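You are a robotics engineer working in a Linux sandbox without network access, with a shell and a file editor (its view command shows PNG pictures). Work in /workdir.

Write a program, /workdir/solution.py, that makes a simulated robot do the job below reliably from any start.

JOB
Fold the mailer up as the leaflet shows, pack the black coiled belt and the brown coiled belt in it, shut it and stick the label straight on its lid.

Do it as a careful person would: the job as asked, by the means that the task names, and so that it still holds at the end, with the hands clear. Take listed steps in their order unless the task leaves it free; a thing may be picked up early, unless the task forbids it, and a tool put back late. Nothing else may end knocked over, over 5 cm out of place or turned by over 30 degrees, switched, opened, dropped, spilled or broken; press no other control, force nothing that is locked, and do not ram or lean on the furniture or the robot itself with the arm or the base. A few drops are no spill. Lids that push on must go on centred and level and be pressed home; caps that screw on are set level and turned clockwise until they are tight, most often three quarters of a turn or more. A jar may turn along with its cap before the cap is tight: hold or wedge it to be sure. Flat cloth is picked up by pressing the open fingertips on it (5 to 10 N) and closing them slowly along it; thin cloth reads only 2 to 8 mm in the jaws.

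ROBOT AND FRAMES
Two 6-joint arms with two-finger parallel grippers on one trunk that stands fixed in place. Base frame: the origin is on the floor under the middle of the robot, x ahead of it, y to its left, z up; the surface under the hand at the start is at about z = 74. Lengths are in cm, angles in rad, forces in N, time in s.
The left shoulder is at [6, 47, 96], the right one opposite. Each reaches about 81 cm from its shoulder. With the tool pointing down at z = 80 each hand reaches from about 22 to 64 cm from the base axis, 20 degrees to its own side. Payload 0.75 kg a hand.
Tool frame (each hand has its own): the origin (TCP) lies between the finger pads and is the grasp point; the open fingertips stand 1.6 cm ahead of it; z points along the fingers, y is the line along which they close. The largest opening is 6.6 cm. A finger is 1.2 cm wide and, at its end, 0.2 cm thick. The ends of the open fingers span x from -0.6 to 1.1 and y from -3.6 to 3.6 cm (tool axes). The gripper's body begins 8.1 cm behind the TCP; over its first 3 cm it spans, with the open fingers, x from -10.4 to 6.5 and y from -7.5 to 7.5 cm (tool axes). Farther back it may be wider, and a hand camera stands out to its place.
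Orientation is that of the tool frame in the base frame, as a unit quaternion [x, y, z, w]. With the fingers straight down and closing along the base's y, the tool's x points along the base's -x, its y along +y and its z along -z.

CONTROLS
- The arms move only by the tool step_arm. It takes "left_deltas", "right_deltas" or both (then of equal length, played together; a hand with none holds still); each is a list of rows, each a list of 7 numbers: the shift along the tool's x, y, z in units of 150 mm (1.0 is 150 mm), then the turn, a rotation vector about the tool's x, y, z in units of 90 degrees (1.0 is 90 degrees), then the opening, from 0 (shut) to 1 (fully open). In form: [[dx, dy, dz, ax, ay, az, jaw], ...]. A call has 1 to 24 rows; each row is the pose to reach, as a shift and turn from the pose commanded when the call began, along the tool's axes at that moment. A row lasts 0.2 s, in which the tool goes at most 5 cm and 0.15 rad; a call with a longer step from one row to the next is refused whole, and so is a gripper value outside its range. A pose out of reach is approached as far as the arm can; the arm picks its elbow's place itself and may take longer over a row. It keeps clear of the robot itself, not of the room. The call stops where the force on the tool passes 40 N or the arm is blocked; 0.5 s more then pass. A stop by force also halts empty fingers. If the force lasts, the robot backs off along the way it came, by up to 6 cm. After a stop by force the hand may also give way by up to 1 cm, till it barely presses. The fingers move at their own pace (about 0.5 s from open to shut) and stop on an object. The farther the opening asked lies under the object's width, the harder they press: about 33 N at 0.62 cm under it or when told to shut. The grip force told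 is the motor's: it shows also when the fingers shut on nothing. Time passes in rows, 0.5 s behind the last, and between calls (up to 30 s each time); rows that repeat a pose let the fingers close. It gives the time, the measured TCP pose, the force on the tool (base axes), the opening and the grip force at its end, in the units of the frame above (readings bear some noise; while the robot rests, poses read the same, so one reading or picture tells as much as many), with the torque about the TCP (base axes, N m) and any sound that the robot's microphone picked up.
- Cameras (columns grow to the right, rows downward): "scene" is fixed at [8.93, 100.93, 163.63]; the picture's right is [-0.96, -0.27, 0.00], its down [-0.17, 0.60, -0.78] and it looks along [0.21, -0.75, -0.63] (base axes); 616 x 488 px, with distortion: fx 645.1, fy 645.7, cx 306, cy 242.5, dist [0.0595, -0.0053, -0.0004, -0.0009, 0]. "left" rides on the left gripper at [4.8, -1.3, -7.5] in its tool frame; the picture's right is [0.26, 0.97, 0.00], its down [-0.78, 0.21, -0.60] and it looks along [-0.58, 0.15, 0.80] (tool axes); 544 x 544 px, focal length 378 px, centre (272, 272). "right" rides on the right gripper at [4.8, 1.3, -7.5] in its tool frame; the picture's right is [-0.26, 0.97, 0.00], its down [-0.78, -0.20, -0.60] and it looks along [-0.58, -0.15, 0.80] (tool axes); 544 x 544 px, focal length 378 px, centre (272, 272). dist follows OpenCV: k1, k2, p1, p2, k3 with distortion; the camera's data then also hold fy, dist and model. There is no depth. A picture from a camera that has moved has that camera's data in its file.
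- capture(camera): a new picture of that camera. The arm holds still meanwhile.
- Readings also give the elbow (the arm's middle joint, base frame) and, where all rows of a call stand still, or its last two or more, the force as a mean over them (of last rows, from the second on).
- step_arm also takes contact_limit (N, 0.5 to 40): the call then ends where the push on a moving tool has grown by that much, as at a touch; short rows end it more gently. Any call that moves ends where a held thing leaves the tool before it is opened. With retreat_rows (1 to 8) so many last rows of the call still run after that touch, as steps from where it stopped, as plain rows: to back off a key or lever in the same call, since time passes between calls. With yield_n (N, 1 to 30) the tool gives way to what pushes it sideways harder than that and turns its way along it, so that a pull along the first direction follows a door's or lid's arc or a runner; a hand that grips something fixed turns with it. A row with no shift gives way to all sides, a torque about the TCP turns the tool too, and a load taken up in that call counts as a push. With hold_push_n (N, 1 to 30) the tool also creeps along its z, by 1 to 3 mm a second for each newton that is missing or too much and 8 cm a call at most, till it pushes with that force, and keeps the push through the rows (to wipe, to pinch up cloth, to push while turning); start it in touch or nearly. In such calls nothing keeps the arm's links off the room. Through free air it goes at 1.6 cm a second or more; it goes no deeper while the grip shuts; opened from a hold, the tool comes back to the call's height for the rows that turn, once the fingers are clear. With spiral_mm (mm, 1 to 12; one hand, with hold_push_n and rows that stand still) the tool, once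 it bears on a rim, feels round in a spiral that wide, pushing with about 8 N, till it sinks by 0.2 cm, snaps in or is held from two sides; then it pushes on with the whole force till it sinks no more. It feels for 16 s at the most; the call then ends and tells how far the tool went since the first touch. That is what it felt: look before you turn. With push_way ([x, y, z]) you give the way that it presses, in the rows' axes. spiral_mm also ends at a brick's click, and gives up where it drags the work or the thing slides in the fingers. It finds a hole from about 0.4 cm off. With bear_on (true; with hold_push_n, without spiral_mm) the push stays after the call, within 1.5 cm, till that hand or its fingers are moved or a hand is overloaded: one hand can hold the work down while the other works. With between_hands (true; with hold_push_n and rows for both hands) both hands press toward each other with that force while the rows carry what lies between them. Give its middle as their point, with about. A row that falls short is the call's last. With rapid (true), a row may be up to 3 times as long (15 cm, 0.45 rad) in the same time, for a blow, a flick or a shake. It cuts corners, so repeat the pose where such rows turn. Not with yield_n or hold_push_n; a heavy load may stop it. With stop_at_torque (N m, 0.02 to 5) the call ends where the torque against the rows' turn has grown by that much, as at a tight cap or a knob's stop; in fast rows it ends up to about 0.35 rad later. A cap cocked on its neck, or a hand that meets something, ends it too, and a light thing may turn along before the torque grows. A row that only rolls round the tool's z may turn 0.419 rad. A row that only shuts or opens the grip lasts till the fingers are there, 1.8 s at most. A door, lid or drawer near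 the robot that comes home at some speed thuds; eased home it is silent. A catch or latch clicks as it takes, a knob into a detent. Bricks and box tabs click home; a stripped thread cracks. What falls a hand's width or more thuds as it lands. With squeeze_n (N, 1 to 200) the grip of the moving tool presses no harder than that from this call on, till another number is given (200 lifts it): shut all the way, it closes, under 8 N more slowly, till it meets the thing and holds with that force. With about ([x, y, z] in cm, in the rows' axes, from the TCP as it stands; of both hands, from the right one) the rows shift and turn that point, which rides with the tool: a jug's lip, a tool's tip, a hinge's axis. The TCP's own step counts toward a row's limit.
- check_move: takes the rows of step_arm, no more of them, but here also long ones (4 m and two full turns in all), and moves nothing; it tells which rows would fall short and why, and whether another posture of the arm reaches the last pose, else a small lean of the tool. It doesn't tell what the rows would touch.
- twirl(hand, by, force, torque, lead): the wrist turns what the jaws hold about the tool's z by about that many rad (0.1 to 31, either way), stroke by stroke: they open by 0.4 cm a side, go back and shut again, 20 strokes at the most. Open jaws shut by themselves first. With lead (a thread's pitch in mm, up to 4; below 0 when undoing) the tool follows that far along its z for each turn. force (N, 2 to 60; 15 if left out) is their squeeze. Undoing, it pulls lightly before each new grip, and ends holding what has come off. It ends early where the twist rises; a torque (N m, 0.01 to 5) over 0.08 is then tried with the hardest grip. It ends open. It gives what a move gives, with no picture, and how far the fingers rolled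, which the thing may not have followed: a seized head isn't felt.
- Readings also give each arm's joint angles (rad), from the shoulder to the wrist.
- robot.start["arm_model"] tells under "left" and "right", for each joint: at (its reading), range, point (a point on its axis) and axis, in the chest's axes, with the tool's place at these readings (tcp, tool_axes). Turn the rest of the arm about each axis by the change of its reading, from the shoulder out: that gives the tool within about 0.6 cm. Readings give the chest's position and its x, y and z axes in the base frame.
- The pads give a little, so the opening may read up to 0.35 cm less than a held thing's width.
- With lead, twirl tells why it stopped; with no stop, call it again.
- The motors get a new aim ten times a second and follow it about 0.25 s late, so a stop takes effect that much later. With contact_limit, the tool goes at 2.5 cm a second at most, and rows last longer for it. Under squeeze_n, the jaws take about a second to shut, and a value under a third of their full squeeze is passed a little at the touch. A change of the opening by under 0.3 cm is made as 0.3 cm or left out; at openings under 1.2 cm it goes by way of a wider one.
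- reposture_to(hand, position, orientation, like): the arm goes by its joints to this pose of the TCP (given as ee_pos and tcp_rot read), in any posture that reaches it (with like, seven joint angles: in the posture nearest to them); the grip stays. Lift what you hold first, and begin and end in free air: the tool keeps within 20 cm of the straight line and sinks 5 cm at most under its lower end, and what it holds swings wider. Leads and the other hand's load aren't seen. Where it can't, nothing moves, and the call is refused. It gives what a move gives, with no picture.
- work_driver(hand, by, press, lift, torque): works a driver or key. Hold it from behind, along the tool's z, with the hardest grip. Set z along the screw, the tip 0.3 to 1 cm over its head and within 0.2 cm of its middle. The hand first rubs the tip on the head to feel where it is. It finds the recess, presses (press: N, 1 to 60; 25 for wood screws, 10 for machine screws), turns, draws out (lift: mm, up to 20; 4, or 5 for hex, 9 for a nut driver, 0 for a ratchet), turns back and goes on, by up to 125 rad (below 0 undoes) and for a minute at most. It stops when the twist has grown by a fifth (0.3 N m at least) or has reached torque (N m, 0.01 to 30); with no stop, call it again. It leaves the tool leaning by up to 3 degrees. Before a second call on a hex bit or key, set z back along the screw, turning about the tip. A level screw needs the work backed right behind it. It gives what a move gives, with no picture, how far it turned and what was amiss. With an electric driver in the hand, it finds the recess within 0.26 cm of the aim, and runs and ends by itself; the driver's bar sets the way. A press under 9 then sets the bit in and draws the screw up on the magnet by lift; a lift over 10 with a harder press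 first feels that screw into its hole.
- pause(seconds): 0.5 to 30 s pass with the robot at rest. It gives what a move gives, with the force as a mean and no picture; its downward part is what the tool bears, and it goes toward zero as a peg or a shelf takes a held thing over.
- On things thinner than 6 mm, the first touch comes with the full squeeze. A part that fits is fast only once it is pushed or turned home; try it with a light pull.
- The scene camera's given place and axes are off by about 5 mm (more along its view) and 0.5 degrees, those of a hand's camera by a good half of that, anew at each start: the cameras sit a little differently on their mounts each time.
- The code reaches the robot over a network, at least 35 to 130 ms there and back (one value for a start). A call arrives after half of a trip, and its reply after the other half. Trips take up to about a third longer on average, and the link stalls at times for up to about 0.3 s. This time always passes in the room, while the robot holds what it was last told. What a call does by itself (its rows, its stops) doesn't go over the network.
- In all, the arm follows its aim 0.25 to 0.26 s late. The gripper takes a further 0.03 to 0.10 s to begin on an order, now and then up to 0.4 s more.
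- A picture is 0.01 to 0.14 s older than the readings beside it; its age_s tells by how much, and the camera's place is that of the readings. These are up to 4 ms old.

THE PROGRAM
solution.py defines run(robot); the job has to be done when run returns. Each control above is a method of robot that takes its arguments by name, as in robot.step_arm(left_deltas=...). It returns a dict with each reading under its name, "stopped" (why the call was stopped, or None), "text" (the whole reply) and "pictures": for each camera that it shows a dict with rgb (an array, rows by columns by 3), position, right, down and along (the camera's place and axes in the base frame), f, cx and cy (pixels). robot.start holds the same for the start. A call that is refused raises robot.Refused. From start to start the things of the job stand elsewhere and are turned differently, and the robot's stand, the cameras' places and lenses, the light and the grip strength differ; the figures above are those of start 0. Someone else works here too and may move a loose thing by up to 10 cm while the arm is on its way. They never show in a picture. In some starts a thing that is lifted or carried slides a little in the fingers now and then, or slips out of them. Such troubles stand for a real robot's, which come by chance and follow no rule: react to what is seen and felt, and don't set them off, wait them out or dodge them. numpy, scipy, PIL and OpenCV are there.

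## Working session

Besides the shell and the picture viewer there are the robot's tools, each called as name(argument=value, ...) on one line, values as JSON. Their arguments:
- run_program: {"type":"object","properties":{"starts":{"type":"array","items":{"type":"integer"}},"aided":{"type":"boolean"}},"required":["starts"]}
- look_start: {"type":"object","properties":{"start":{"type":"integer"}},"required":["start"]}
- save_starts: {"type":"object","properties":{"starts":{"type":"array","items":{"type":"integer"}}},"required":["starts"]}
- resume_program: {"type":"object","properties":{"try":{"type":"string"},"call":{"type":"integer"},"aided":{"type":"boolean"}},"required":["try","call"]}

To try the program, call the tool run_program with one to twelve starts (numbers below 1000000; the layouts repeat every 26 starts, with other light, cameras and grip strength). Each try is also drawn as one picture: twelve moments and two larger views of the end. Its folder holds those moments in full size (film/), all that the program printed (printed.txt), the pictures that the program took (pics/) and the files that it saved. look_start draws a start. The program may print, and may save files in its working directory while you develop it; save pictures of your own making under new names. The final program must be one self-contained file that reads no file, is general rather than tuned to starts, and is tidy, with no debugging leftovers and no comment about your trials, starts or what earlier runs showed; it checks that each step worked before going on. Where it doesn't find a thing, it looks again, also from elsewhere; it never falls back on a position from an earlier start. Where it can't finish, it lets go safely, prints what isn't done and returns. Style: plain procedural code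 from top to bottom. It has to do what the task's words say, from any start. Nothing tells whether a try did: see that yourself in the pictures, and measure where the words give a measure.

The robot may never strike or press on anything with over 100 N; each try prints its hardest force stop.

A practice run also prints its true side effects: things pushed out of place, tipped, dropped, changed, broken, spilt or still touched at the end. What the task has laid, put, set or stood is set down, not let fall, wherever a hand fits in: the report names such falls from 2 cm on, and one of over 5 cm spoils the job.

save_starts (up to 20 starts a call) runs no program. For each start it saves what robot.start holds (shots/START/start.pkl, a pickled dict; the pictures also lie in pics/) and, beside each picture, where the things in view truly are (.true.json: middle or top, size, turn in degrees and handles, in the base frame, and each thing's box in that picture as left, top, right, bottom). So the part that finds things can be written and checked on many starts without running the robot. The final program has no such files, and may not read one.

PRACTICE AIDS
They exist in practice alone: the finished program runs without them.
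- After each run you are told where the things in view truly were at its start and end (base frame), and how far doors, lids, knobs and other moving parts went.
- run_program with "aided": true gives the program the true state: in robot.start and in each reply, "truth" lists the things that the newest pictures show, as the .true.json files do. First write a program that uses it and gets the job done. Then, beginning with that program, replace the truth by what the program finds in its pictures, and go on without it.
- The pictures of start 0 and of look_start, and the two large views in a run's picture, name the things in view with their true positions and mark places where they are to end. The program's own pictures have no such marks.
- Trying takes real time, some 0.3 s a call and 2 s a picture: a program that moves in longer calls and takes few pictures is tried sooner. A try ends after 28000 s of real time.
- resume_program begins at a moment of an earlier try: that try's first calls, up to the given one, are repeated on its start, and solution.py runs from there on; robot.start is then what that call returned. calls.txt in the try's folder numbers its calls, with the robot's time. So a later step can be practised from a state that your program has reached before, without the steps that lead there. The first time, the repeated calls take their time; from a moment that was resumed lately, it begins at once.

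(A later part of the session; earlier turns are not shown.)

```bash
cd /workdir && cat src/a_core.py src/b_vision.py
```

```text
"""Fold a roll-end mailer, pack two coiled belts in it, shut it and label it.

Lengths are in cm.  The box frame has its origin on the table under the middle of the
mailer's floor, X towards the lid, Y to the left and Z up.
"""
import copy
import re
from collections import namedtuple

import cv2
import numpy as np
from scipy.ndimage import distance_transform_edt, map_coordinates
from scipy.optimize import least_squares, minimize
from scipy.spatial import cKDTree
from scipy.spatial.transform import Rotation

HANDS = ('left', 'right')
SIDE = {'left': 1, 'right': -1}
OTHER = {'left': 'right', 'right': 'left'}
TABLE = 74.0
X, Y, Z = np.eye(3)
S = {}
# A hand's true place and axes, its opening, and the force that it is to exert (base frame).
Pose = namedtuple('Pose', 'p R jaw push', defaults=[np.zeros(3)])


class Trouble(Exception):
    """A step did not work out."""


# ---------------------------------------------------------------- geometry

def unit(v):
    v = np.asarray(v, float)
    return v / np.linalg.norm(v)


def rot(axis, a):
    c, s = np.cos(a), np.sin(a)
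    return np.array([[[1, 0, 0], [0, c, -s], [0, s, c]],
                     [[c, 0, s], [0, 1, 0], [-s, 0, c]],
                     [[c, -s, 0], [s, c, 0], [0, 0, 1]]][axis], float)


def turn(v):
    return cv2.Rodrigues(np.asarray(v, float))[0]


def turn_of(R):
    return Rotation.from_matrix(R).as_rotvec()


def frame(z, y):
    """Tool axes with the fingers along z that close as nearly along y as can be."""
    z = unit(z)
    y = unit(np.asarray(y, float) - z * np.dot(y, z))
    return np.column_stack([np.cross(y, z), y, z])


def wrap(a):
    return (a + np.pi) % (2 * np.pi) - np.pi


def sin(deg):
    return np.sin(np.radians(deg))


def cos(deg):
    return np.cos(np.radians(deg))


DOWN = frame([0, 0, -1], [0, 1, 0])

# ---------------------------------------------------------------- arm model

UPPER, FORE, WRIST, KINK = 30.594, 30.0, 19.97, 0.1974
STIFFNESS = 100 * np.array([95, 300, 300, 70, 80, 80.0])
GAP = 6.59
TIP_X, TIP_Z = 0.31, 1.65


def shoulder(h):
    return np.array([6.0, 47.0 * SIDE[h], 96.0])


def forward(h, q):
    """TCP and tool axes at these joint angles."""
    waist = rot(2, q[0])
    fore = waist @ rot(1, q[1] + q[2])
    R = fore @ rot(2, q[3]) @ rot(1, q[4]) @ rot(2, q[5])
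    upper = waist @ rot(1, q[1] + KINK)
    return shoulder(h) + UPPER * upper[:, 2] + FORE * fore[:, 2] + WRIST * R[:, 2], R


def inverse(h, p, R):
    """Joint angles (first axis) for a pose or an array of poses, elbow up and wrist bent forward."""
    x, y, z = np.moveaxis(p - WRIST * R[..., 2] - shoulder(h), -1, 0)
    d = np.clip(np.sqrt(x * x + y * y + z * z), 1, UPPER + FORE - 1e-3)
    q0 = np.arctan2(y, x)
    q1 = np.arctan2(np.hypot(x, y), z) - KINK - np.arccos((UPPER ** 2 + d * d - FORE ** 2) / (2 * UPPER * d))
    q2 = np.pi + KINK - np.arccos((UPPER ** 2 + FORE ** 2 - d * d) / (2 * UPPER * FORE))
    E = np.moveaxis(np.broadcast_to(R, (*x.shape, 3, 3)), (-2, -1), (0, 1))
    out, side = np.cos(q0) * E[0] + np.sin(q0) * E[1], np.cos(q0) * E[1] - np.sin(q0) * E[0]
    under, along = np.cos(q1 + q2) * out - np.sin(q1 + q2) * E[2], np.sin(q1 + q2) * out + np.cos(q1 + q2) * E[2]
    return np.array([q0, q1, q2, np.arctan2(side[2], under[2]), np.arccos(np.clip(along[2], -1, 1)),
                     np.arctan2(along[1], -along[0])])


def slack(h, p, R):
    """How far a pose lies inside what the arm does well; below 0 it lies outside."""
    q = inverse(h, p, R)
    reach = np.linalg.norm(p - WRIST * R[..., 2] - shoulder(h), axis=-1)
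    return np.min([(59.6 - reach) / 10, 1.15 - q[1], 2.95 - q[2], 2.6 - abs(q[3]), q[4] - 0.15, 2.1 - q[4],
                   2.95 - abs(q[5])], 0)


def joint_error(cal, q):
    """True joint angles minus their readings."""
    e = cal[:6].copy()
    e[1] += cal[12] * (np.sin(q[1] + KINK) - 0.7)
    e[2] += cal[13] * (np.sin(q[1] + q[2]) - 0.9)
    return e


def read_pose(h):
    r = S['reply']
    return np.array(r[h + '_ee_pos'], float), Rotation.from_quat(r[h + '_tcp_rot']).as_matrix()


def read_joints(h):
    return inverse(h, *read_pose(h))


def true_pose(h):
    """Where the hand really is, by the calibrated model."""
    if 'rehearsal' in S:
        return S[h]['goal'][:2]
    q = read_joints(h)
    return forward(h, q + joint_error(S[h]['cal'], q))


# ---------------------------------------------------------------- moving

def begin(robot):
    S.clear()
    S.update(robot=robot, reply=robot.start, fold=dict.fromkeys(PANELS, 0.0), white={}, belts={}, inside={},
             locked=set(), laid=False, stuck=False, clicks=0, effort=0)
    for h in HANDS:
        S[h] = dict(cal=np.zeros(14), goal=Pose(None, None, 1.0), holds=None)
        resync(h)


def resync(h):
    """At the start and after a stop the robot aims at where the hand is."""
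    arm = S[h]
    arm.update(sent=read_pose(h), q=read_joints(h), way=np.zeros(6), goal=Pose(*true_pose(h), arm['goal'].jaw))


def command_for(h, pose):
    """What to ask for so that the hand truly gets to a pose and pushes there, for all friction and sag."""
    arm = S[h]
    q = inverse(h, pose.p, pose.R)
    q = q - joint_error(arm['cal'], q - arm['cal'][:6])
    if np.any(pose.push):
        ends = [p + TIP_Z * R[:, 2] for p, R in (forward(h, q + d) for d in 1e-4 * np.eye(7, 6))]
        q = q + (np.array(ends[:6]) - ends[6]) @ pose.push / 1e-4 / STIFFNESS
    arm['way'] = np.clip(arm['way'] + wrap(q - arm['q']) / 0.0015, -1, 1)
    arm['q'] = q
    load = np.sin(q[1] + KINK) + 0.6 * np.sin(q[1] + q[2])
    friction = np.array([2.7, 4.5 + 7 * load, 7.2, 2, 2.5, 2]) / 1000
    return forward(h, q + friction * arm['way'] - [0, (13 * load - 8.5) / 1000, 0, 0, 0, 0])


def between(a, b, t):
    return Pose(a.p + (b.p - a.p) * t, a.R @ turn(turn_of(a.R.T @ b.R) * t), a.jaw + (b.jaw - a.jaw) * t,
                a.push + (b.push - a.push) * t)


def rows_for(a, b, step):
    length, push = np.linalg.norm(b.p - a.p), np.linalg.norm(b.push - a.push)
    return max(1, int(np.ceil(max(length / step, length / 4.2 + push / 6, abs(b.jaw - a.jaw) / 0.5,
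                                  np.linalg.norm(turn_of(a.R.T @ b.R)) / min(0.11, 0.1 * step)))))


def send(paths, options):
    """Play lists of up to 24 poses, one a row.  Returns why they were cut short, if so, and the rows played."""
    commands, rows = {}, {}
    for h, path in paths.items():
        p0, R0 = S[h]['sent']
        commands[h] = [command_for(h, pose) for pose in path]
        rows[h + '_deltas'] = [[*(R0.T @ (p - p0) / 15), *(turn_of(R0.T @ R) / (np.pi / 2)),
                                float(np.clip(pose.jaw, 0, 1))] for (p, R), pose in zip(commands[h], path)]
    reply = S['reply'] = S['robot'].step_arm(**rows, **options)
    S['clicks'] += 'click' in str(reply.get('heard'))
    short = {key.split()[0]: str(reply[key]) for key in reply if 'out of reach' in key}
    cut = reply['stopped'] or ' '.join(short.values())
    row = re.search(r'row (\d+)', cut)
    played = min(int(row.group(1)), len(path)) if row else len(path)
    for h in paths:
        S[h].update(sent=commands[h][played - 1], goal=paths[h][played - 1])
    for h in HANDS:
        if reply['stopped'] or h in short:
            resync(h)
    return cut, played


def move(step=3.0, rest=0, options=None, tries=4, **ways):
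    """Lead one hand or both through poses, by at most `step` cm a row, and stay for `rest` rows."""
    ways = {h: way if isinstance(way, list) else [way] for h, way in ways.items()}
    legs = max(len(way) for way in ways.values())
    ways = {h: [S[h]['goal']] + way + [way[-1]] * (legs - len(way)) for h, way in ways.items()}
    paths = {h: [] for h in ways}
    for k in range(legs):
        n = max(rows_for(way[k], way[k + 1], step) for way in ways.values())
        for h, way in ways.items():
            paths[h] += [between(way[k], way[k + 1], (i + 1) / n) for i in range(n)]
    for h, path in paths.items():
        path += [path[-1]] * rest
    if 'rehearsal' in S:
        for h, path in paths.items():
            S['rehearsal'][h] += path
            S[h]['goal'] = path[-1]
        return
    for first in range(0, len(path), 24):
        idle = {h: S[h]['goal'] for h in HANDS if h not in paths and np.any(S[h]['goal'].push)}
        cut, played = send({h: path[first:first + 24] for h, path in paths.items()}, options or {})
        if cut:
            return go_on(cut, {h: path[first + played - 1:] for h, path in paths.items()}, idle, step, options, tries - 1)


def go_on(cut, paths, idle, step, options, tries):
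    """A stop takes the push off a resting hand too: put it back, and carry on if the cause is harmless."""
    if not tries:
        raise Trouble(cut)
    stopped = S['reply']['stopped']
    overloaded = [h for h in idle if stopped and f'({h} hand)' in stopped and 'force' in stopped]
    if stopped and idle:
        move(tries=tries, **{h: goal._replace(push=goal.push * (0.8 if h in overloaded else 1)) for h, goal in idle.items()})
    if stopped and not overloaded and 'left the tool' not in stopped:
        raise Trouble(cut)
    if not stopped and any(rows_for(S[h]['goal'], path[0]._replace(push=np.zeros(3)), 1.5) > 1
                           for h, path in paths.items()):
        raise Trouble(cut)
    if all(len(path) > 1 for path in paths.values()):
        move(step, 0, options, tries, **{h: path[1:] for h, path in paths.items()})


def wait(seconds):
    if 'rehearsal' not in S:
        S['reply'] = S['robot'].pause(seconds=seconds)


def gap(h):
    return S['reply'][h + '_finger_gap']


# ---------------------------------------------------------------- the box frame

def box_axes():
    return rot(2, S['box'][2])


def to_base(point):
    return np.array([*S['box'][:2], TABLE]) + box_axes() @ np.asarray(point, float)


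def to_box(point):
    return (np.asarray(point, float) - [*S['box'][:2], TABLE]) @ box_axes()


def tip_in_tool(jaw, finger):
    return np.array([TIP_X, finger * jaw * GAP / 2, TIP_Z])


def mirror(h):
    return np.diag([1.0, SIDE[h], 1.0])


def at(h, point, R, jaw=0.0, finger=0, push=(0, 0, 0)):
    """The pose that puts a fingertip (0: the middle of both) at a point of the box frame.

    All is given as for the left hand, and is mirrored for the right one.
    """
    M = mirror(h)
    R = box_axes() @ M @ R @ M
    return Pose(to_base(M @ point) - R @ tip_in_tool(jaw, SIDE[h] * finger), R, jaw, box_axes() @ M @ push)


def tip(h, finger=0):
    """Where a fingertip is now, in the terms of `at`."""
    p, R = true_pose(h)
    return mirror(h) @ to_box(p + R @ tip_in_tool(S[h]['goal'].jaw, SIDE[h] * finger))


def leaning(x, y, closing=90):
    """Tool axes of a hand whose wrist leans by so many degrees towards X and Y; it closes at an angle to X."""
    return frame([-np.tan(np.radians(x)), -np.tan(np.radians(y)), -1], [cos(closing), sin(closing), 0])


# ---------------------------------------------------------------- the mailer's panels

CARD = 0.28


def both_sides(half):
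    return half + [(x, -y) for x, y in half[::-1]]


def panel_table():
    """For each panel: its parent, a point of its crease, the way it points when flat, and its outline."""
    ear = [(5.5, 8.48), (5.5, 12.7), (5.9, 13.05), (9.25, 13.05), (10.63, 10.7), (10.78, 8.48)]
    wing = [(11.25, 7.7), (11.65, 9.2), (12.25, 10.1), (13.0, 10.9), (14.1, 11.75), (15.4, 12.55), (18.4, 12.55),
            (20.05, 7.7)]
    tuck = [(20.97, 7.2), (24.2, 7.2), (25.0, 7.0), (25.6, 6.55), (26.0, 5.9), (26.1, 5.3)]
    table = {'floor': (None, 0, Z, both_sides([(-5.15, 8.82), (5.15, 8.82)])),
             'front': ('floor', 5.15, -X, both_sides([(-11.0, 1.05), (-11.0, 8.48), (-5.15, 8.48)])),
             'back': ('floor', 5.15, X, both_sides([(5.15, 8.48), (11.06, 8.48)])),
             'lid': ('back', 11.06, X, both_sides([(11.06, 7.7), (20.97, 7.7)])),
             'tuck': ('lid', 20.97, X, both_sides(tuck))}
    for h, s in SIDE.items():
        for name, parent, crease, outline in (
                ('front ear', 'front', 8.48, [(-x, y) for x, y in ear]), ('back ear', 'back', 8.48, ear),
                ('wing', 'lid', 7.7, wing),
                ('outer', 'floor', 8.82, [(-5.25, 8.82), (-5.25, 14.73), (5.25, 14.73), (5.25, 8.82)]),
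                ('top', h + ' outer', 14.73, [(-4.85, 14.73), (-4.85, 15.4), (4.85, 15.4), (4.85, 14.73)]),
                ('inner', h + ' top', 15.4, [(-4.85, 15.4), (-4.55, 20.8), (4.55, 20.8), (4.85, 15.4)])):
            table[h + ' ' + name] = (parent, crease, s * Y, [(x, s * y) for x, y in outline])
    return table


PANELS = panel_table()


def panel_pose(name, fold):
    """The turn and shift that take a panel from where it lay flat to where the creases' angles put it."""
    parent, crease, way, _ = PANELS[name]
    if parent is None:
        return np.eye(3), np.zeros(3)
    R, t = panel_pose(parent, fold)
    hinge, bend = crease * way + CARD / 2 * Z, turn(np.radians(fold.get(name, 0)) * np.cross(way, Z))
    return R @ bend, R @ (hinge - bend @ hinge) + t


def folded(name, points, fold):
    R, t = panel_pose(name, fold)
    return np.asarray(points, float) @ R.T + t


# ---------------------------------------------------------------- cameras

MOUNT = np.array([4.82, -1.28, -7.48]), turn([-0.5436, -0.4184, 1.264])
FINGER_OUTLINES = (np.array([(100, 171.5), (149, 165), (154.8, 166.5), (152.5, 200), (128, 245)]),
                   np.array([(440, 254), (393.5, 225.5), (391, 225.3), (376.5, 253), (385, 303)]))
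FINGER_SHADES = [np.int32([(0, 150), (178, 138), (178, 215), (70, 420), (90, 544), (0, 544)]),
                 np.int32([(544, 290), (395, 195), (352, 245), (372, 400), (430, 544), (544, 544)])]
HALF_OUTLINE = np.array([
    (-9.97, 0), (-10.1, 0.52), (-10.5, 0.92), (-11.0, 1.05), (-11.0, 8.48), (-10.78, 8.5), (-10.63, 10.7),
    (-9.25, 13.05), (-5.9, 13.05), (-5.5, 12.7), (-5.25, 12.7), (-5.25, 14.6), (-4.85, 14.6), (-4.55, 20.8),
    (-0.9, 20.8), (-0.75, 21.15), (0.75, 21.15), (0.9, 20.8), (4.55, 20.8), (4.85, 14.6), (5.25, 14.6),
    (5.25, 12.7), (5.5, 12.7), (5.9, 13.05), (9.25, 13.05), (10.63, 10.7), (10.78, 8.5), (11.25, 7.75),
    (11.65, 9.2), (12.25, 10.1), (13.0, 10.9), (14.1, 11.75), (15.4, 12.55), (18.4, 12.55), (20.05, 7.75),
    (20.85, 7.75), (20.85, 7.2), (24.2, 7.2), (25.0, 7.0), (25.6, 6.55), (26.0, 5.9), (26.1, 5.3), (26.1, 0)])
OUTLINE = np.vstack([HALF_OUTLINE, (HALF_OUTLINE * [1, -1])[-2:0:-1]])


def mount(h, cal):
    """Place and axes of a hand's camera in its tool frame."""
    c, R = MOUNT
    if h == 'right':
        c, R = c * [1, -1, 1], np.diag([1, -1, 1]) @ R @ np.diag([-1, 1, 1])
    return c + cal[6:9], turn(cal[9:12]) @ R


def place_camera(view, cal):
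    """Set a hand picture's camera from its joint readings and a calibration."""
    p, R = forward(view['name'], view['q'] + joint_error(cal, view['q']))
    c, axes = mount(view['name'], cal)
    view['place'], view['axes'] = p + R @ c, R @ axes


def white_of(rgb):
    """A camera's colour cast, from the bright and nearly grey parts of a picture."""
    pixels = rgb.reshape(-1, 3)[::7]
    grey = pixels.mean(1)
    tint = pixels[(grey > np.percentile(grey, 55)) & (pixels.max(1) < 250)]
    tint = tint / tint.mean(1, keepdims=True)
    warmth = tint[:, 0] - tint[:, 2]
    return np.median(tint[warmth < np.percentile(warmth, 10) + 0.1], 0)


def colours(rgb):
    """A picture with its grey image and a measure of how card-coloured it is."""
    return dict(rgb=rgb, grey=rgb.mean(2), warm=rgb[..., 0] - rgb[..., 2])


def view_of(name, pic):
    """A picture, freed of its colour cast, with its camera."""
    rgb = cv2.GaussianBlur(pic['rgb'].astype(np.float32), (0, 0), 0.8)
    if name not in S['white']:
        S['white'][name] = white_of(rgb)
    return dict(colours(rgb / S['white'][name]), name=name, f=np.array([pic['f'], pic.get('fy', pic['f'])]),
                centre=np.array([pic['cx'], pic['cy']]) - 0.5, dist=pic.get('dist'), place=np.array(pic['position']),
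                axes=np.column_stack([pic['right'], pic['down'], pic['along']]))


def look(name):
    view = view_of(name, S['robot'].capture(camera=name)['pictures'][name])
    view['q'], view['other hand'] = read_joints(name), Pose(*true_pose(OTHER[name]), gap(OTHER[name]) / GAP)
    place_camera(view, S[name]['cal'])
    return view


def project(view, points):
    Q = (points - view['place']) @ view['axes']
    xy = Q[..., :2] / np.maximum(Q[..., 2:], 1e-3)
    if view['dist'] is not None:
        k1, k2, p1, p2, k3 = view['dist']
        xy = np.clip(xy, -1.5, 1.5)
        x, y = xy[..., 0], xy[..., 1]
        r2 = x * x + y * y
        g = 1 + r2 * (k1 + r2 * (k2 + r2 * k3))
        xy = np.stack([x * g + 2 * p1 * x * y + p2 * (r2 + 2 * x * x),
                       y * g + p1 * (r2 + 2 * y * y) + 2 * p2 * x * y], -1)
    return view['centre'] + view['f'] * xy


def sample(image, uv, order=1):
    return map_coordinates(image, [uv[..., 1], uv[..., 0]], order=order, mode='constant')


def sample_rgb(view, uv):
    return np.stack([sample(view['rgb'][..., c], uv) for c in range(3)], -1)


def placed(points, box):
    return np.asarray(points, float) @ rot(2, box[2]).T + [box[0], box[1], TABLE]


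def along_outline(polygon, step, shortest):
    """Points along a clockwise polygon with their outward normals."""
    points, normals = [], []
    for a, b in zip(polygon, np.roll(polygon, -1, 0)):
        length = np.linalg.norm(b - a)
        if length >= shortest:
            d = (b - a) / length
            n = max(1, int((length - 0.3) / step))
            for t in (np.arange(n) + 0.5) / n:
                points.append([*(a + d * (0.15 + t * (length - 0.3))), CARD])
                normals.append([-d[1], d[0], 0])
    return np.array(points), np.array(normals)


RIM, RIM_OUT = along_outline(OUTLINE, 0.35, 0.9)


def find_edges(view, points, outward, reach):
    """Near each model point, where the card's colour ends: usable ones, pixels, pixel normals."""
    u = project(view, points)
    t = project(view, points + 0.05 * np.cross([0, 0, 1], outward)) - u
    n = np.column_stack([t[:, 1], -t[:, 0]]) / (np.linalg.norm(t, axis=1, keepdims=True) + 1e-9)
    n *= np.sign(((project(view, points + 0.05 * outward) - u) * n).sum(1))[:, None]
    s = np.arange(-reach - 1.5, reach + 1.6, 0.5)
    profile = sample(view['warm'], u[:, None] + s[None, :, None] * n[:, None])
    drop, s = profile[:, :-6] - profile[:, 6:], s[3:-3]
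    k = np.clip((drop * (1 - 0.3 * (s / reach) ** 2)).argmax(1), 1, len(s) - 2)
    a, b, c = (drop[np.arange(len(k)), k + d] for d in (-1, 0, 1))
    edge = u + (s[k] + 0.25 * np.clip((a - c) / np.minimum(a - 2 * b + c, -1e-6), -1, 1))[:, None] * n
    inside = sample(view['grey'], edge - 4 * n)
    good = ((b > 0.09 * inside) & (inside > 25) & (sample(view['grey'], edge + 9 * n) > 0.5 * inside)
            & ((points - view['place']) @ view['axes'][:, 2] > 3))
    return good, edge, n


def match_blank(view, box):
    """Match the flat blank's outline in one picture whose camera may be some degrees off."""
    view = dict(view)
    points, outward = placed(RIM, box), RIM_OUT @ rot(2, box[2]).T
    share = view['warm'] / (view['grey'] + 20)
    card = (share > 0.17).astype(np.float32)
    bare = ((share < 0.12) & (view['grey'] > 50)).astype(np.float32)
    axes, best = view['axes'], (-1, None)
    for a in np.radians(np.arange(-8, 8.1)):
        for b in np.radians(np.arange(-8, 8.1)):
            view['axes'] = axes @ turn([a, b, 0])
            score = (sample(card, project(view, points - 0.6 * outward), 0)
                     * sample(bare, project(view, points + 0.6 * outward), 0)).sum()
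            best = max(best, (score, view['axes']), key=lambda x: x[0])
    view['axes'] = best[1]
    for reach in (30, 22, 15, 10, 6, 4, 3):
        good, edge, n = find_edges(view, points, outward, reach)
        if good.sum() < 30:
            return None
        axes, place = view['axes'], view['place']

        def misfit(v):
            view['axes'], view['place'] = axes @ turn(v[:3]), place + v[3:]
            return np.r_[((project(view, points[good]) - edge[good]) * n[good]).sum(1), v[3:] * reach / 12]
        left = misfit(least_squares(misfit, np.zeros(6), loss='cauchy', f_scale=reach / 5).x)[:-3]
    close = np.flatnonzero(good)[abs(left) < 1.5]
    if len(close) < 50 or len(close) < 0.7 * good.sum():
        return None
    return RIM[close], edge[close], n[close]


def fit_outline(views, rim, outward, origin, axes, ranges):
    """Move an outline within ranges (x, y, z and twist in its own axes) to where pictures are paler inside than outside.

    Returns the move, and how well the outline shows there, up to 1.
    """
    grid = np.stack(np.meshgrid(*[np.linspace(-r, r, 9) if r else [0] for r in ranges]), -1).reshape(-1, 4)
    best = np.zeros(4)
    for size in (1, 0.4, 0.15, 0.05):
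        moves, margin = best + size * grid, max(0.13, size * ranges[0] / 5)
        turns = Rotation.from_rotvec(moves[:, 3:] * Z).as_matrix().transpose(0, 2, 1)
        sides = [((rim + side * margin * outward) @ turns + moves[:, None, :3]) @ axes.T + origin for side in (-1, 1)]
        contrasts = [np.subtract(*[np.log(sample(view['rgb'][..., 2], project(view, side)) + 15) for side in sides])
                     for view in views]
        shows = np.tanh(3 * np.array(contrasts)).mean((0, 2))
        best = moves[shows.argmax()]
    return best, shows.max()


def find_fingertips(h, views):
    """The pixels of the two open fingertips, from pictures with different backgrounds."""
    grey = np.minimum(np.mean([v['grey'] for v in views], 0), 110)
    if h == 'right':
        grey = grey[:, ::-1]
    found = []
    for sign, outline in zip((1, -1), FINGER_OUTLINES):
        points, normals = [], []
        for a, b in zip(outline[:-1], outline[1:]):
            length = np.linalg.norm(b - a)
            if length > 10:
                d = (b - a) / length
                points += [a + d * t for t in np.linspace(3, length - 3, 12)]
                normals += [sign * np.array([d[1], -d[0]])] * 12
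        shift = np.zeros(2)
        for span in (np.arange(-40, 41.0), np.arange(-1, 1.01, 0.1)):
            shifts = shift + np.stack(np.meshgrid(span, span), -1).reshape(-1, 2)
            uv, n = shifts[:, None] + np.array(points), 1.2 * np.array(normals)
            contrast = (sample(grey, uv + n) - sample(grey, uv - n)).reshape(len(shifts), 3, -1).mean(2)
            shift = shifts[np.sqrt(np.maximum(contrast, 0)).sum(1).argmax()]
        found.append(outline[2:4].mean(0) + shift)
    if h == 'right':
        found = [[grey.shape[1] - 1 - u, v] for u, v in found[::-1]]
    return np.array(found)


def fit_arms(views):
    """Joint offsets and camera mounts of both arms, and the blank's place, from its outline."""
    tips = {h: find_fingertips(h, [v for v in views if v['name'] == h]) for h in HANDS}
    views = [v for v in views if v['match'] is not None]
    spread = np.r_[[0.03] * 6, [0.3] * 3, [0.006] * 3, [0.008] * 2]
    scale = np.r_[spread, spread, 2, 2, 0.1]
    start = np.r_[np.zeros(28), S['box']]
    start[[13, 27]] = 0.01

    def misfit(v):
        cal = {'left': v[:14], 'right': v[14:28]}
        parts = [(v - start) / scale]
        for view in views:
            place_camera(view, cal[view['name']])
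            points, edge, n = view['match']
            parts.append(((project(view, placed(points, v[28:])) - edge) * n).sum(1) / 3)
        for h in HANDS:
            place, axes = mount(h, cal[h])
            ends = np.array([[TIP_X, -3.28, TIP_Z], [TIP_X, 3.28, TIP_Z]])
            parts.append((project({**views[0], 'place': place, 'axes': axes}, ends) - tips[h]).ravel() / 0.7)
        return np.concatenate(parts)
    fit = least_squares(misfit, start, x_scale=scale, loss='soft_l1')
    S['left']['cal'], S['right']['cal'], S['box'] = fit.x[:14], fit.x[14:28], fit.x[28:]
    return 3 * np.median(abs(misfit(fit.x)[31:]))
```

```bash
cd /workdir && cat src/c_setup.py src/d_room.py
```

```text
# ---------------------------------------------------------------- what stands on the table

MAP_STEP = 0.5
MAP = np.stack([*np.meshgrid(np.arange(5, 90, MAP_STEP), np.arange(-60, 75, MAP_STEP), indexing='ij'),
                np.full((170, 270), TABLE)], -1)
BELT_RADIUS, BELT_HEIGHT, FEEDER_HEIGHT = 2.6, 1.8, 7.5
LABEL = np.array(both_sides([(-4, 3), (4, 3)]))
FEEDER = np.array(both_sides([(-1.65, 6), (10.15, 6)]))


def steepness(view, points):
    """How steeply a camera looks down on points: 1 is straight down, 0 is out of the picture or behind a finger."""
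    free, rays = np.ones(view['grey'].shape, np.uint8), points - view['place']
    if view['name'] in HANDS:
        free = cv2.fillPoly(free, FINGER_SHADES, 0)[:, ::SIDE[view['name']]]
    seen = sample(free, project(view, points), 0) * (rays @ view['axes'][:, 2] > 1)
    return -rays[..., 2] / np.linalg.norm(rays, axis=-1) * seen


def top_view(views, height):
    """The table from above, pieced together from the steepest views; true for things of this height."""
    points = MAP + height * Z
    steepest, rgb = np.zeros(MAP.shape[:2]), np.zeros(MAP.shape, np.float32)
    for view in views:
        steep = steepness(view, points)
        take = steep > steepest
        rgb[take] = sample_rgb(view, project(view, points[take])) / np.percentile(view['grey'], 90)
        steepest = np.maximum(steepest, steep)
    return rgb


def card_and_table(rgb):
    """Masks of what is card-coloured and of what is as pale as the table, which counts as 1."""
    grey = rgb.mean(-1)
    share = (rgb[..., 0] - rgb[..., 2]) / (grey + 0.1)
    return (share > 0.2) & (share < 0.8) & (grey > 0.16), (abs(share) < 0.1) & (grey > 0.45)


def painted(polygon, pose):
    """The cells of the map that a polygon covers."""
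    cells = (polygon @ rot(2, pose[2])[:2, :2].T + pose[:2] - MAP[0, 0, :2]) / MAP_STEP
    return cv2.fillPoly(np.zeros(MAP.shape[:2], np.uint8), [np.int32(cells[:, ::-1] + 0.5)], 1)


def widened(mask, by):
    return distance_transform_edt(mask == 0) * MAP_STEP <= by


def drawn(polygon):
    return painted(polygon, np.r_[MAP[60, 60, :2], 0]) > 0


def locate(parts):
    """How well and where some `drawn` shapes together best cover the evidence (0 to 1) that goes with each."""
    best = (-1, None)
    for yaw in range(-180, 180, 3):
        score = 1
        for shape, evidence in parts:
            turned = cv2.warpAffine(np.float32(shape[:121, :121] / shape.sum()),
                                    cv2.getRotationMatrix2D((60, 60), yaw, 1), (121, 121))
            score = score * cv2.matchTemplate(np.pad(np.float32(evidence), 60), turned, cv2.TM_CCORR)
        i, j = np.unravel_index(score.argmax(), score.shape)
        best = max(best, (score[i, j], np.r_[MAP[i, j, :2], np.radians(yaw)]), key=lambda x: x[0])
    return best


def find_blank(views):
    """The rough place of the flat blank, or None."""
    card, table = np.sum([card_and_table(top_view([view], 0)) for view in views], 0)
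    share, blank = (card + 0.15) / (card + table + 0.3), drawn(OUTLINE)
    score, box = locate([(blank, share), (widened(blank, 3) & ~blank, 1 - share)])
    return box if score > 0.42 else None


def find_label(views):
    """The rough place of the printed label on its dark feeder, X pointing into the feeder, or None."""
    grey = top_view(views, FEEDER_HEIGHT).mean(2)
    pale, label, feeder = np.clip(grey * 4 - 1.7, 0, 1), drawn(LABEL), drawn(FEEDER)
    ink = cv2.dilate(np.uint8(cv2.morphologyEx(grey, cv2.MORPH_BLACKHAT, np.ones((4, 4))) > 0.12), np.ones((3, 3)))
    score, label = locate([(label, pale), (drawn(0.7 * LABEL), ink), (feeder & ~label, (1 - pale) * (grey > 0)),
                           (widened(feeder, 9) & ~widened(feeder, 5), grey > 0.4)])
    return label if score > 0.25 else None


def colour_of(place, views):
    """The colour of a belt that lies at a place, or None if it is no belt's."""
    ring = np.array([[place[0] + 1.8 * cos(a), place[1] + 1.8 * sin(a), TABLE + BELT_HEIGHT] for a in range(0, 360, 15)])
    arcs = [sample_rgb(view, project(view, ring[steepness(view, ring) > 0.6])) for view in views]
    seen = [np.median(arc, 0) for arc in arcs if len(arc) > 11]
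    if not seen:
        return None
    red, green, blue = np.exp(np.mean(np.log(np.array(seen) + 1), 0))
    if red < 1.12 * green:
        return 'black'
    if red > 1.45 * green + 2 * (green - blue):
        return 'red'
    return 'brown' if red - green > 1.4 * (green - blue) else None


def find_belts(views):
    """The rough places of the belts, by colour: dark rings with something paler all round."""
    green = top_view(views, BELT_HEIGHT)[..., 1]
    x, y = np.mgrid[-9:10, -9:10] * MAP_STEP
    radius, contrasts = np.hypot(x, y), []
    for a in range(0, 360, 45):
        sector = x * cos(a) + y * sin(a) > cos(25) * radius
        inner, outer = (cv2.filter2D(green, -1, np.float32(mask / mask.sum())) for mask in
                        (sector & (abs(radius - 1.7) < 0.6), sector & (abs(radius - 3.7) < 0.6)))
        contrasts.append((outer - inner) / (outer + 0.1) * (inner > 0.02))
    open_table = cv2.blur(np.float32(green > 0.45), (31, 31))
    score, belts = np.sort(contrasts, 0)[:4].mean(0) * np.minimum(1, 1.4 * open_table) ** 2, {}
    score[(MAP[..., :2] @ S['edge'][0] < S['edge'][1] + 2) | (np.linalg.norm(MAP[..., :2], axis=2) > 85)] = 0
    score[painted(np.array(PANELS['floor'][3]), S['box']) > 0] = 0
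    while score.max() > 0.3:
        place = MAP[np.unravel_index(score.argmax(), score.shape)][:2].copy()
        belts.setdefault(colour_of(place, views), place)
        score[np.linalg.norm(MAP[..., :2] - place, axis=2) < 2 * BELT_RADIUS] = 0
    belts.pop(None, None)
    return belts


def find_table_edge(rgb):
    """The table's near edge, as its inward normal and its distance from the robot."""
    card, table = card_and_table(rgb)
    near = (np.linalg.norm(MAP[..., :2] - [30, 0], axis=2) < 50) & (rgb.sum(2) > 0) & ~card
    cells, votes, lines = MAP[near][:, :2], np.where(table[near], 1, -1), []
    for angle in range(-80, 81):
        normal = np.array([cos(angle), sin(angle)])
        strips, depths = np.histogram(cells @ normal, np.arange(0, 45, MAP_STEP), weights=votes)
        steps = np.convolve(strips, [1] * 8 + [-1] * 8, 'valid')
        lines.append((steps.max(), normal, depths[steps.argmax() + 8]))
    return max(lines, key=lambda line: line[0])[1:]


def find_leaflet(rgb):
    """The heights of the leaning leaflet over the map.  It shows by its pictures, which are card-coloured too."""
    normal, edge = S['edge']
    others = painted(OUTLINE, S['box'])
    for belt in S['belts'].values():
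        others[np.linalg.norm(MAP[..., :2] - belt, axis=2) < BELT_RADIUS] = 1
    prints = card_and_table(rgb)[0] & ~widened(others, 3) & (MAP[..., :2] @ normal > edge + 25)
    prints = cv2.morphologyEx(prints.astype(np.uint8), cv2.MORPH_OPEN, np.ones((4, 4)))
    count, groups = cv2.connectedComponents(widened(prints, 6).astype(np.uint8))
    if count < 2:
        return np.zeros(prints.shape)
    cells = MAP[(groups == np.bincount(groups[prints > 0]).argmax()) & (prints > 0)][:, :2]
    hull = cv2.convexHull(np.float32(np.vstack([cells, cells + 30 * normal])))[:, 0]
    return 0.9 * MAP_STEP * distance_transform_edt(widened(painted(hull, np.zeros(3)), 5.5))


def survey(views):
    """Find the table's edge, the leaflet, the feeder and the belts.  True if all that is needed was seen."""
    flat = top_view(views, 0)
    S['edge'], S['label'] = find_table_edge(flat), find_label(views)
    S['belts'] = find_belts(views)
    S['leaflet'] = find_leaflet(flat)
    return S['label'] is not None and 'black' in S['belts'] and 'brown' in S['belts']


# ---------------------------------------------------------------- getting ready

def park_pose(h):
    return Pose(np.array([27.0, 36.0 * SIDE[h], 101.0]), DOWN, 1.0)


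def viewing_pose(target, distance, lean, roll):
    """A pose whose camera looks at a point, the fingers leaning by (x, y) and rolled."""
    R = frame([lean[0], lean[1], -1], [-sin(roll), cos(roll), 0])
    return Pose(target - R @ (np.array([4.8, 0, -7.5]) + distance * unit([-0.42, 0, 0.9])), R, 1.0)


def overview(attempt):
    """Pictures of the whole table from high above, from other places at each attempt."""
    views, (ahead, aside) = [], [(0, 0), (5, 5), (-4, 8), (4, -4)][attempt]
    for h, s in SIDE.items():
        for x, y, lean in ((38, 4, (-0.2, -0.45)), (58, 18, (0.05, -0.3)), (42, 38, (-0.25, 0))):
            target = np.array([x + ahead, s * (y + aside), TABLE])
            move(step=4, **{h: viewing_pose(target, 44, (lean[0], s * lean[1]), 0)})
            views.append(look(h))
        move(step=4, **{h: park_pose(h)})
    return views


def calibration_poses(h):
    """Some well spread poses from which the hand sees much of the blank's outline."""
    rng = np.random.default_rng(S['effort'])
    poses = []
    for _ in range(8000):
        target = to_base([rng.uniform(-3, 16), rng.uniform(-11, 11), 0])
        pose = viewing_pose(target, rng.uniform(20, 32), rng.uniform(-0.7, 0.7, 2), rng.uniform(-100, 100))
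        p, R = pose[:2]
        if (86 < p[2] < 98 and 27 < p[0] < 50 and (p - 20 * R[:, 2])[0] > 26 and slack(h, p, R) > 0.15
                and abs(inverse(h, p, R)[3]) < 1.3):
            poses.append(pose)
    if len(poses) < 20:
        raise Trouble('the mailer lies out of reach')
    joints = np.array([inverse(h, pose.p, pose.R) for pose in poses[:250]]) * [2, 2, 1.5, 1, 1, 0.6]
    chosen = [int(np.argmin(np.linalg.norm(joints - joints.mean(0), axis=1)))]
    while len(chosen) < 7:
        chosen.append(int(np.argmax(np.linalg.norm(joints[:, None] - joints[chosen], axis=2).min(1))))
    return [poses[i] for i in sorted(chosen, key=lambda i: joints[i, 5])]


def balance(h, views):
    """Take a hand camera's colour cast from the table round the blank's far part."""
    ring = placed((RIM + 3 * RIM_OUT)[RIM[:, 0] > -5], S['box'])
    pixels = np.vstack([sample_rgb(view, project(view, ring[steepness(view, ring) > 0])) for view in views])
    pixels = pixels[pixels.mean(1) > np.median(pixels.mean(1))]
    cast = np.median(pixels / pixels.mean(1, keepdims=True), 0)
    S['white'][h] = S['white'][h] * cast
    for view in views:
        view.update(colours(view['rgb'] / cast))


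def calibrate():
    """Learn how each hand and its camera really sit, from pictures of the blank, which are returned."""
    views = []
    for h in HANDS:
        for pose in calibration_poses(h):
            move(step=4, **{h: pose})
            views.append(look(h))
        move(step=4, **{h: park_pose(h)})
        balance(h, [view for view in views if view['name'] == h])
    for view in views:
        view['match'] = match_blank(view, S['box'])
    if any(sum(v['name'] == h and v['match'] is not None for v in views) < 4 for h in HANDS):
        raise Trouble('too little of the blank is seen')
    misfit = fit_arms(views)
    note('calibrated', misfit)
    for h in HANDS:
        S[h]['goal'] = Pose(*forward(h, S[h]['q'] + joint_error(S[h]['cal'], S[h]['q'])), 1.0)
    if misfit > 1.5:
        raise Trouble('the pictures of the blank do not agree')
    for view in views:
        place_camera(view, S[view['name']]['cal'])
    return views


# ---------------------------------------------------------------- keeping clear

def shell(near, far):
    """Points on a block between two rectangles (x from, x to, y from, y to, z)."""
    points, layers = [], np.linspace(near, far, int(abs(near[4] - far[4])) + 2)
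    for x0, x1, y0, y1, z in layers:
        x, y = np.meshgrid(np.linspace(x0, x1, int(x1 - x0) + 2), np.linspace(y0, y1, int(y1 - y0) + 2))
        outer = np.isin(x, (x0, x1)) | np.isin(y, (y0, y1)) | (z == near[4])
        points += [(a, b, z) for a, b in zip(x[outer], y[outer])]
    return np.array(points)


def panel_points(outline):
    outline = np.float32(outline)
    grid = np.meshgrid(*[np.linspace(a, b, int((b - a) / 0.5) + 2) for a, b in zip(outline.min(0), outline.max(0))])
    return np.array([(x, y, CARD / 2) for x, y in np.reshape(grid, (2, -1)).T
                     if cv2.pointPolygonTest(outline, (float(x), float(y)), True) > -0.05])


FINGER = np.vstack([shell((-0.17, 0.79, 0, 0.2, 1.65), (-0.6, 1.1, 0, 0.35, 0.6)),
                    shell((-0.6, 1.1, 0, 0.35, 0.6), (-2.8, 2.8, 0, 2.6, -5)),
                    shell((-2.8, 2.8, 0, 2.6, -5), (-2.8, 2.8, 0, 2.6, -7.4))])
HAND_BODY = np.vstack([shell((-2.6, 2.6, -7.6, 7.6, -7.4), (-2.6, 2.6, -7.6, 7.6, -10.3)),
                       shell((2.6, 6.5, -3, 3, -7), (2.6, 6.5, -3, 3, -9.5)),
                       shell((-11, -2.6, -2.2, 2.2, -9.5), (-11, -2.6, -2.2, 2.2, -13.5)),
                       shell((-3.2, 3.2, -3.2, 3.2, -10.3), (-3.2, 3.2, -3.2, 3.2, -23))[::2]])
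PANEL_POINTS = {name: panel_points(panel[3]) for name, panel in PANELS.items()}


def hand_points(pose):
    finger = FINGER + pose.jaw * GAP / 2 * Y
    return np.vstack([finger, finger * [1, -1, 1], HAND_BODY]) @ pose.R.T + pose.p


def stacked(poses):
    return np.array([pose.p for pose in poses]), np.array([pose.R for pose in poses])


def mailer_points():
    return placed(np.vstack([folded(name, points, S['fold']) for name, points in PANEL_POINTS.items()]), S['box'])


def map_room(without=()):
    """Note for each place over the map how far it is from the leaflet, the feeder and the belts."""
    heights = S['leaflet'].copy()
    heights[(painted(FEEDER, S['label']) | painted(LABEL, S['label'])) > 0] = FEEDER_HEIGHT
    for colour, belt in S['belts'].items():
        if colour not in without and colour not in S['inside']:
            heights[np.linalg.norm(MAP[..., :2] - belt, axis=2) < BELT_RADIUS + 0.3] = BELT_HEIGHT
    free = np.arange(0, 26, MAP_STEP) >= np.minimum(heights, 18)[..., None]
    S['room'] = np.float32(distance_transform_edt(free) - distance_transform_edt(~free) + 0.5 - free) * MAP_STEP


def room_gap(points):
    cells = np.clip(np.int32((points - MAP[0, 0]) / MAP_STEP + 0.5), 0, np.array(S['room'].shape) - 1)
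    return S['room'][cells[..., 0], cells[..., 1], cells[..., 2]]


def hand_gap(points):
    """As `room_gap`, but also from the robot's own trunk."""
    return np.minimum(room_gap(points), np.maximum(points[..., 0] - 16.2, points[..., 2] - 87.5))


def lack(have, need):
    return np.maximum(need - have, 0) ** 2


def cramp(gaps, need):
    """The cost of gaps that are narrower than is comfortable."""
    return lack(gaps, need) + 20 * lack(gaps, 0.8)


def strain(h, p, R):
    """The cost of poses near or beyond the arm's limits."""
    spare = slack(h, p, R)
    return 50 * lack(spare, 0.2) + 1000 * lack(spare, 0.05)


def crowding(h):
    """A function that tells for poses of a hand how badly they crowd anything or strain the arm."""
    near = cKDTree(np.vstack([mailer_points(), hand_points(S[OTHER[h]]['goal'])]))

    def measure(poses):
        points = np.array([hand_points(pose) for pose in poses])
        gaps = np.min([near.query(points, distance_upper_bound=2.5)[0], hand_gap(points), points[..., 2] - TABLE], 0)
        return cramp(gaps.min(1), 2.5) + strain(h, *stacked(poses))
    return measure


def leg(h, a, b):
    """Poses on a straight line from a to b, with the wrist turning the way that its joints allow."""
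    q0, q1 = inverse(h, a.p, a.R), inverse(h, b.p, b.R)
    n = int(max(np.linalg.norm(b.p - a.p) / 2, abs(q1 - q0).max() / 0.2)) + 1
    return [between(a, b, t)._replace(R=forward(h, q0 + (q1 - q0) * t)[1]) for t in np.arange(1, n) / n] + [b]


def travel(h, pose):
    """Go to a pose through free air, by the clearest of some ways."""
    if 'rehearsal' in S:
        S[h]['goal'] = pose
        return S['rehearsal'][h].append(pose)
    first, measure, out = S[h]['goal']._replace(push=np.zeros(3)), crowding(h), SIDE[h] * box_axes()[:, 1]

    def cost(a, b):
        return measure(leg(h, a, b)).sum() + 0.05 * np.linalg.norm(b.p - a.p)

    def stand_offs(end):
        back, front = -end.R[:, 2], -box_axes()[:, 0]
        return [end._replace(p=end.p + by) for by in (0, 6 * Z, 7 * back, 13 * Z, 4 * back + 9 * out + 4 * Z,
                                                      6 * back + 13 * out + 10 * Z, 5 * back + 5 * front + 12 * Z)]
    starts, ends = [(cost(first, a), a) for a in stand_offs(first)], [(cost(b, pose), b) for b in stand_offs(pose)]
    best = (np.inf, None, None)
    for least, a, b in sorted([(c + d, a, b) for c, a in starts for d, b in ends], key=lambda way: way[0]):
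        if least + 0.05 * np.linalg.norm(b.p - a.p) < best[0] - 0.2:
            best = min(best, (least + cost(a, b), a, b), key=lambda way: way[0])
    _, a, b = best
    move(step=4, **{h: [way for way in (a, *leg(h, a, b)[1:-1:2], b, pose) if way is not first]})


def park(h):
    if 'room' not in S:
        move(step=4, **{h: park_pose(h)})
    elif 'rehearsal' not in S:
        travel(h, park_pose(h)._replace(jaw=float(S[h]['holds'] != 'label')))


# ---------------------------------------------------------------- finding room for a step

def rehearse(steps, sliding=False):
    """Think steps through: the poses that each hand would take and the points that the mailer would cover."""
    before = dict(S)
    S.update({key: copy.copy(S[key]) for key in ('fold', 'belts', 'locked', *HANDS)},
             rehearsal=dict(left=[], right=[], card=[], sliding=sliding))
    try:
        for step, *args in steps:
            step(*args)
        S['rehearsal']['card'].append(mailer_points())
        return S['rehearsal']
    finally:
        S.clear()
        S.update(before)


def undersides(clouds):
    """Of many points, the lowest over each square cm."""
    points = np.vstack(clouds)
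    points = points[np.argsort(points[:, 2])]
    return points[np.unique(np.round(points[:, :2]) @ [1000, 1], return_index=True)[1]]


def carried(points, boxes):
    """Where points get to that ride with the mailer to each of several places."""
    turns = Rotation.from_rotvec(boxes[:, 2:] * Z).as_matrix()
    return to_box(points) @ turns.transpose(0, 2, 1) + np.c_[boxes[:, :2], np.full(len(boxes), TABLE)][:, None]


def strain_at(h, poses, boxes):
    """The worst strain of poses that ride with the mailer, for each of several places."""
    (p, R), turns = stacked(poses), Rotation.from_rotvec((boxes[:, 2:] - S['box'][2]) * Z).as_matrix()
    return strain(h, carried(p, boxes), turns[:, None] @ R).max(1)


def place_cost(steps):
    """A function that tells for places of the mailer how cramped and strained some steps would be there."""
    need = rehearse(steps)
    poses = {h: need[h][::1 + len(need[h]) // 80] + need[h][-1:] + [S[h]['goal']] * (S[h]['holds'] == 'pinch')
             for h in HANDS}
    hands = undersides([hand_points(pose) for h in HANDS for pose in poses[h]])
    card = undersides([mailer_points(), *need['card']])[::2]
    feet = np.vstack([hands[hands[:, 2] < TABLE + 0.7], placed([(x, y, 0) for x, y in PANELS['floor'][3]], S['box'])])
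    return lambda boxes: (cramp(hand_gap(carried(hands, boxes)).min(1), 2) + cramp(room_gap(carried(card, boxes)).min(1), 1.7)
                          + cramp((carried(feet, boxes)[..., :2] @ S['edge'][0]).min(1) - S['edge'][1], 2.5)
                          + sum(strain_at(h, poses[h], boxes) for h in HANDS if poses[h]))


def best_place(steps, later=()):
    """The cost and the place of the mailer at which some steps go best; later ones count for a little."""
    here, now = S['box'], place_cost(steps)
    if now(here[None])[0] < 0.9:
        return 0, here
    ahead = place_cost([*steps, *later]) if later else now
    load = undersides([mailer_points(), *(hand_points(S[h]['goal']) for h in HANDS if S[h]['holds'] == 'pinch')])[::2]
    room = min(1.0, room_gap(load).min())

    def cost(boxes):
        sweep = np.min([room_gap(carried(load, here + t * (boxes - here))).min(1) for t in (0.2, 0.4, 0.6, 0.8)], 0)
        return (now(boxes) + 0.5 * np.log1p(ahead(boxes)) + 40 * lack(sweep, room)
                + 0.005 * np.linalg.norm((boxes - here) * [1, 1, 15], axis=1))
    grid, best = np.mgrid[-7:8, -7:8, -4:5].reshape(3, -1).T * [1, 1, 0.07], here
    for boxes in (3 * grid, grid[abs(grid[:, :2]).max(1) < 5]):
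        best = best + boxes[cost(best + boxes).argmin()]
    stay, go = now(np.array([here, best]))
    return (go, best) if go < 0.8 * stay - 0.3 else (stay, here)


def watch(h, target, way, distance):
    """Take a picture of a point from about this direction."""
    rng, now = np.random.default_rng(0), inverse(h, *S[h]['goal'][:2])
    poses = [viewing_pose(target, distance, rng.normal(-way[:2] / way[2], 0.45), rng.uniform(-150, 150))
             for _ in range(400)]
    p, R = stacked(poses)
    costs = (12 * np.linalg.norm(R @ unit([0.42, 0, -0.9]) - unit(way), axis=1) + 500 * lack(slack(h, p, R), 0.25)
             + 0.5 * np.linalg.norm(inverse(h, p, R).T - now, axis=1) + 2 * lack(1.3, abs(inverse(h, p, R)[3])))
    few = np.argsort(costs)[:25]
    travel(h, poses[few[np.argmin(costs[few] + 2 * crowding(h)([poses[i] for i in few]))]])
    return look(h)
```

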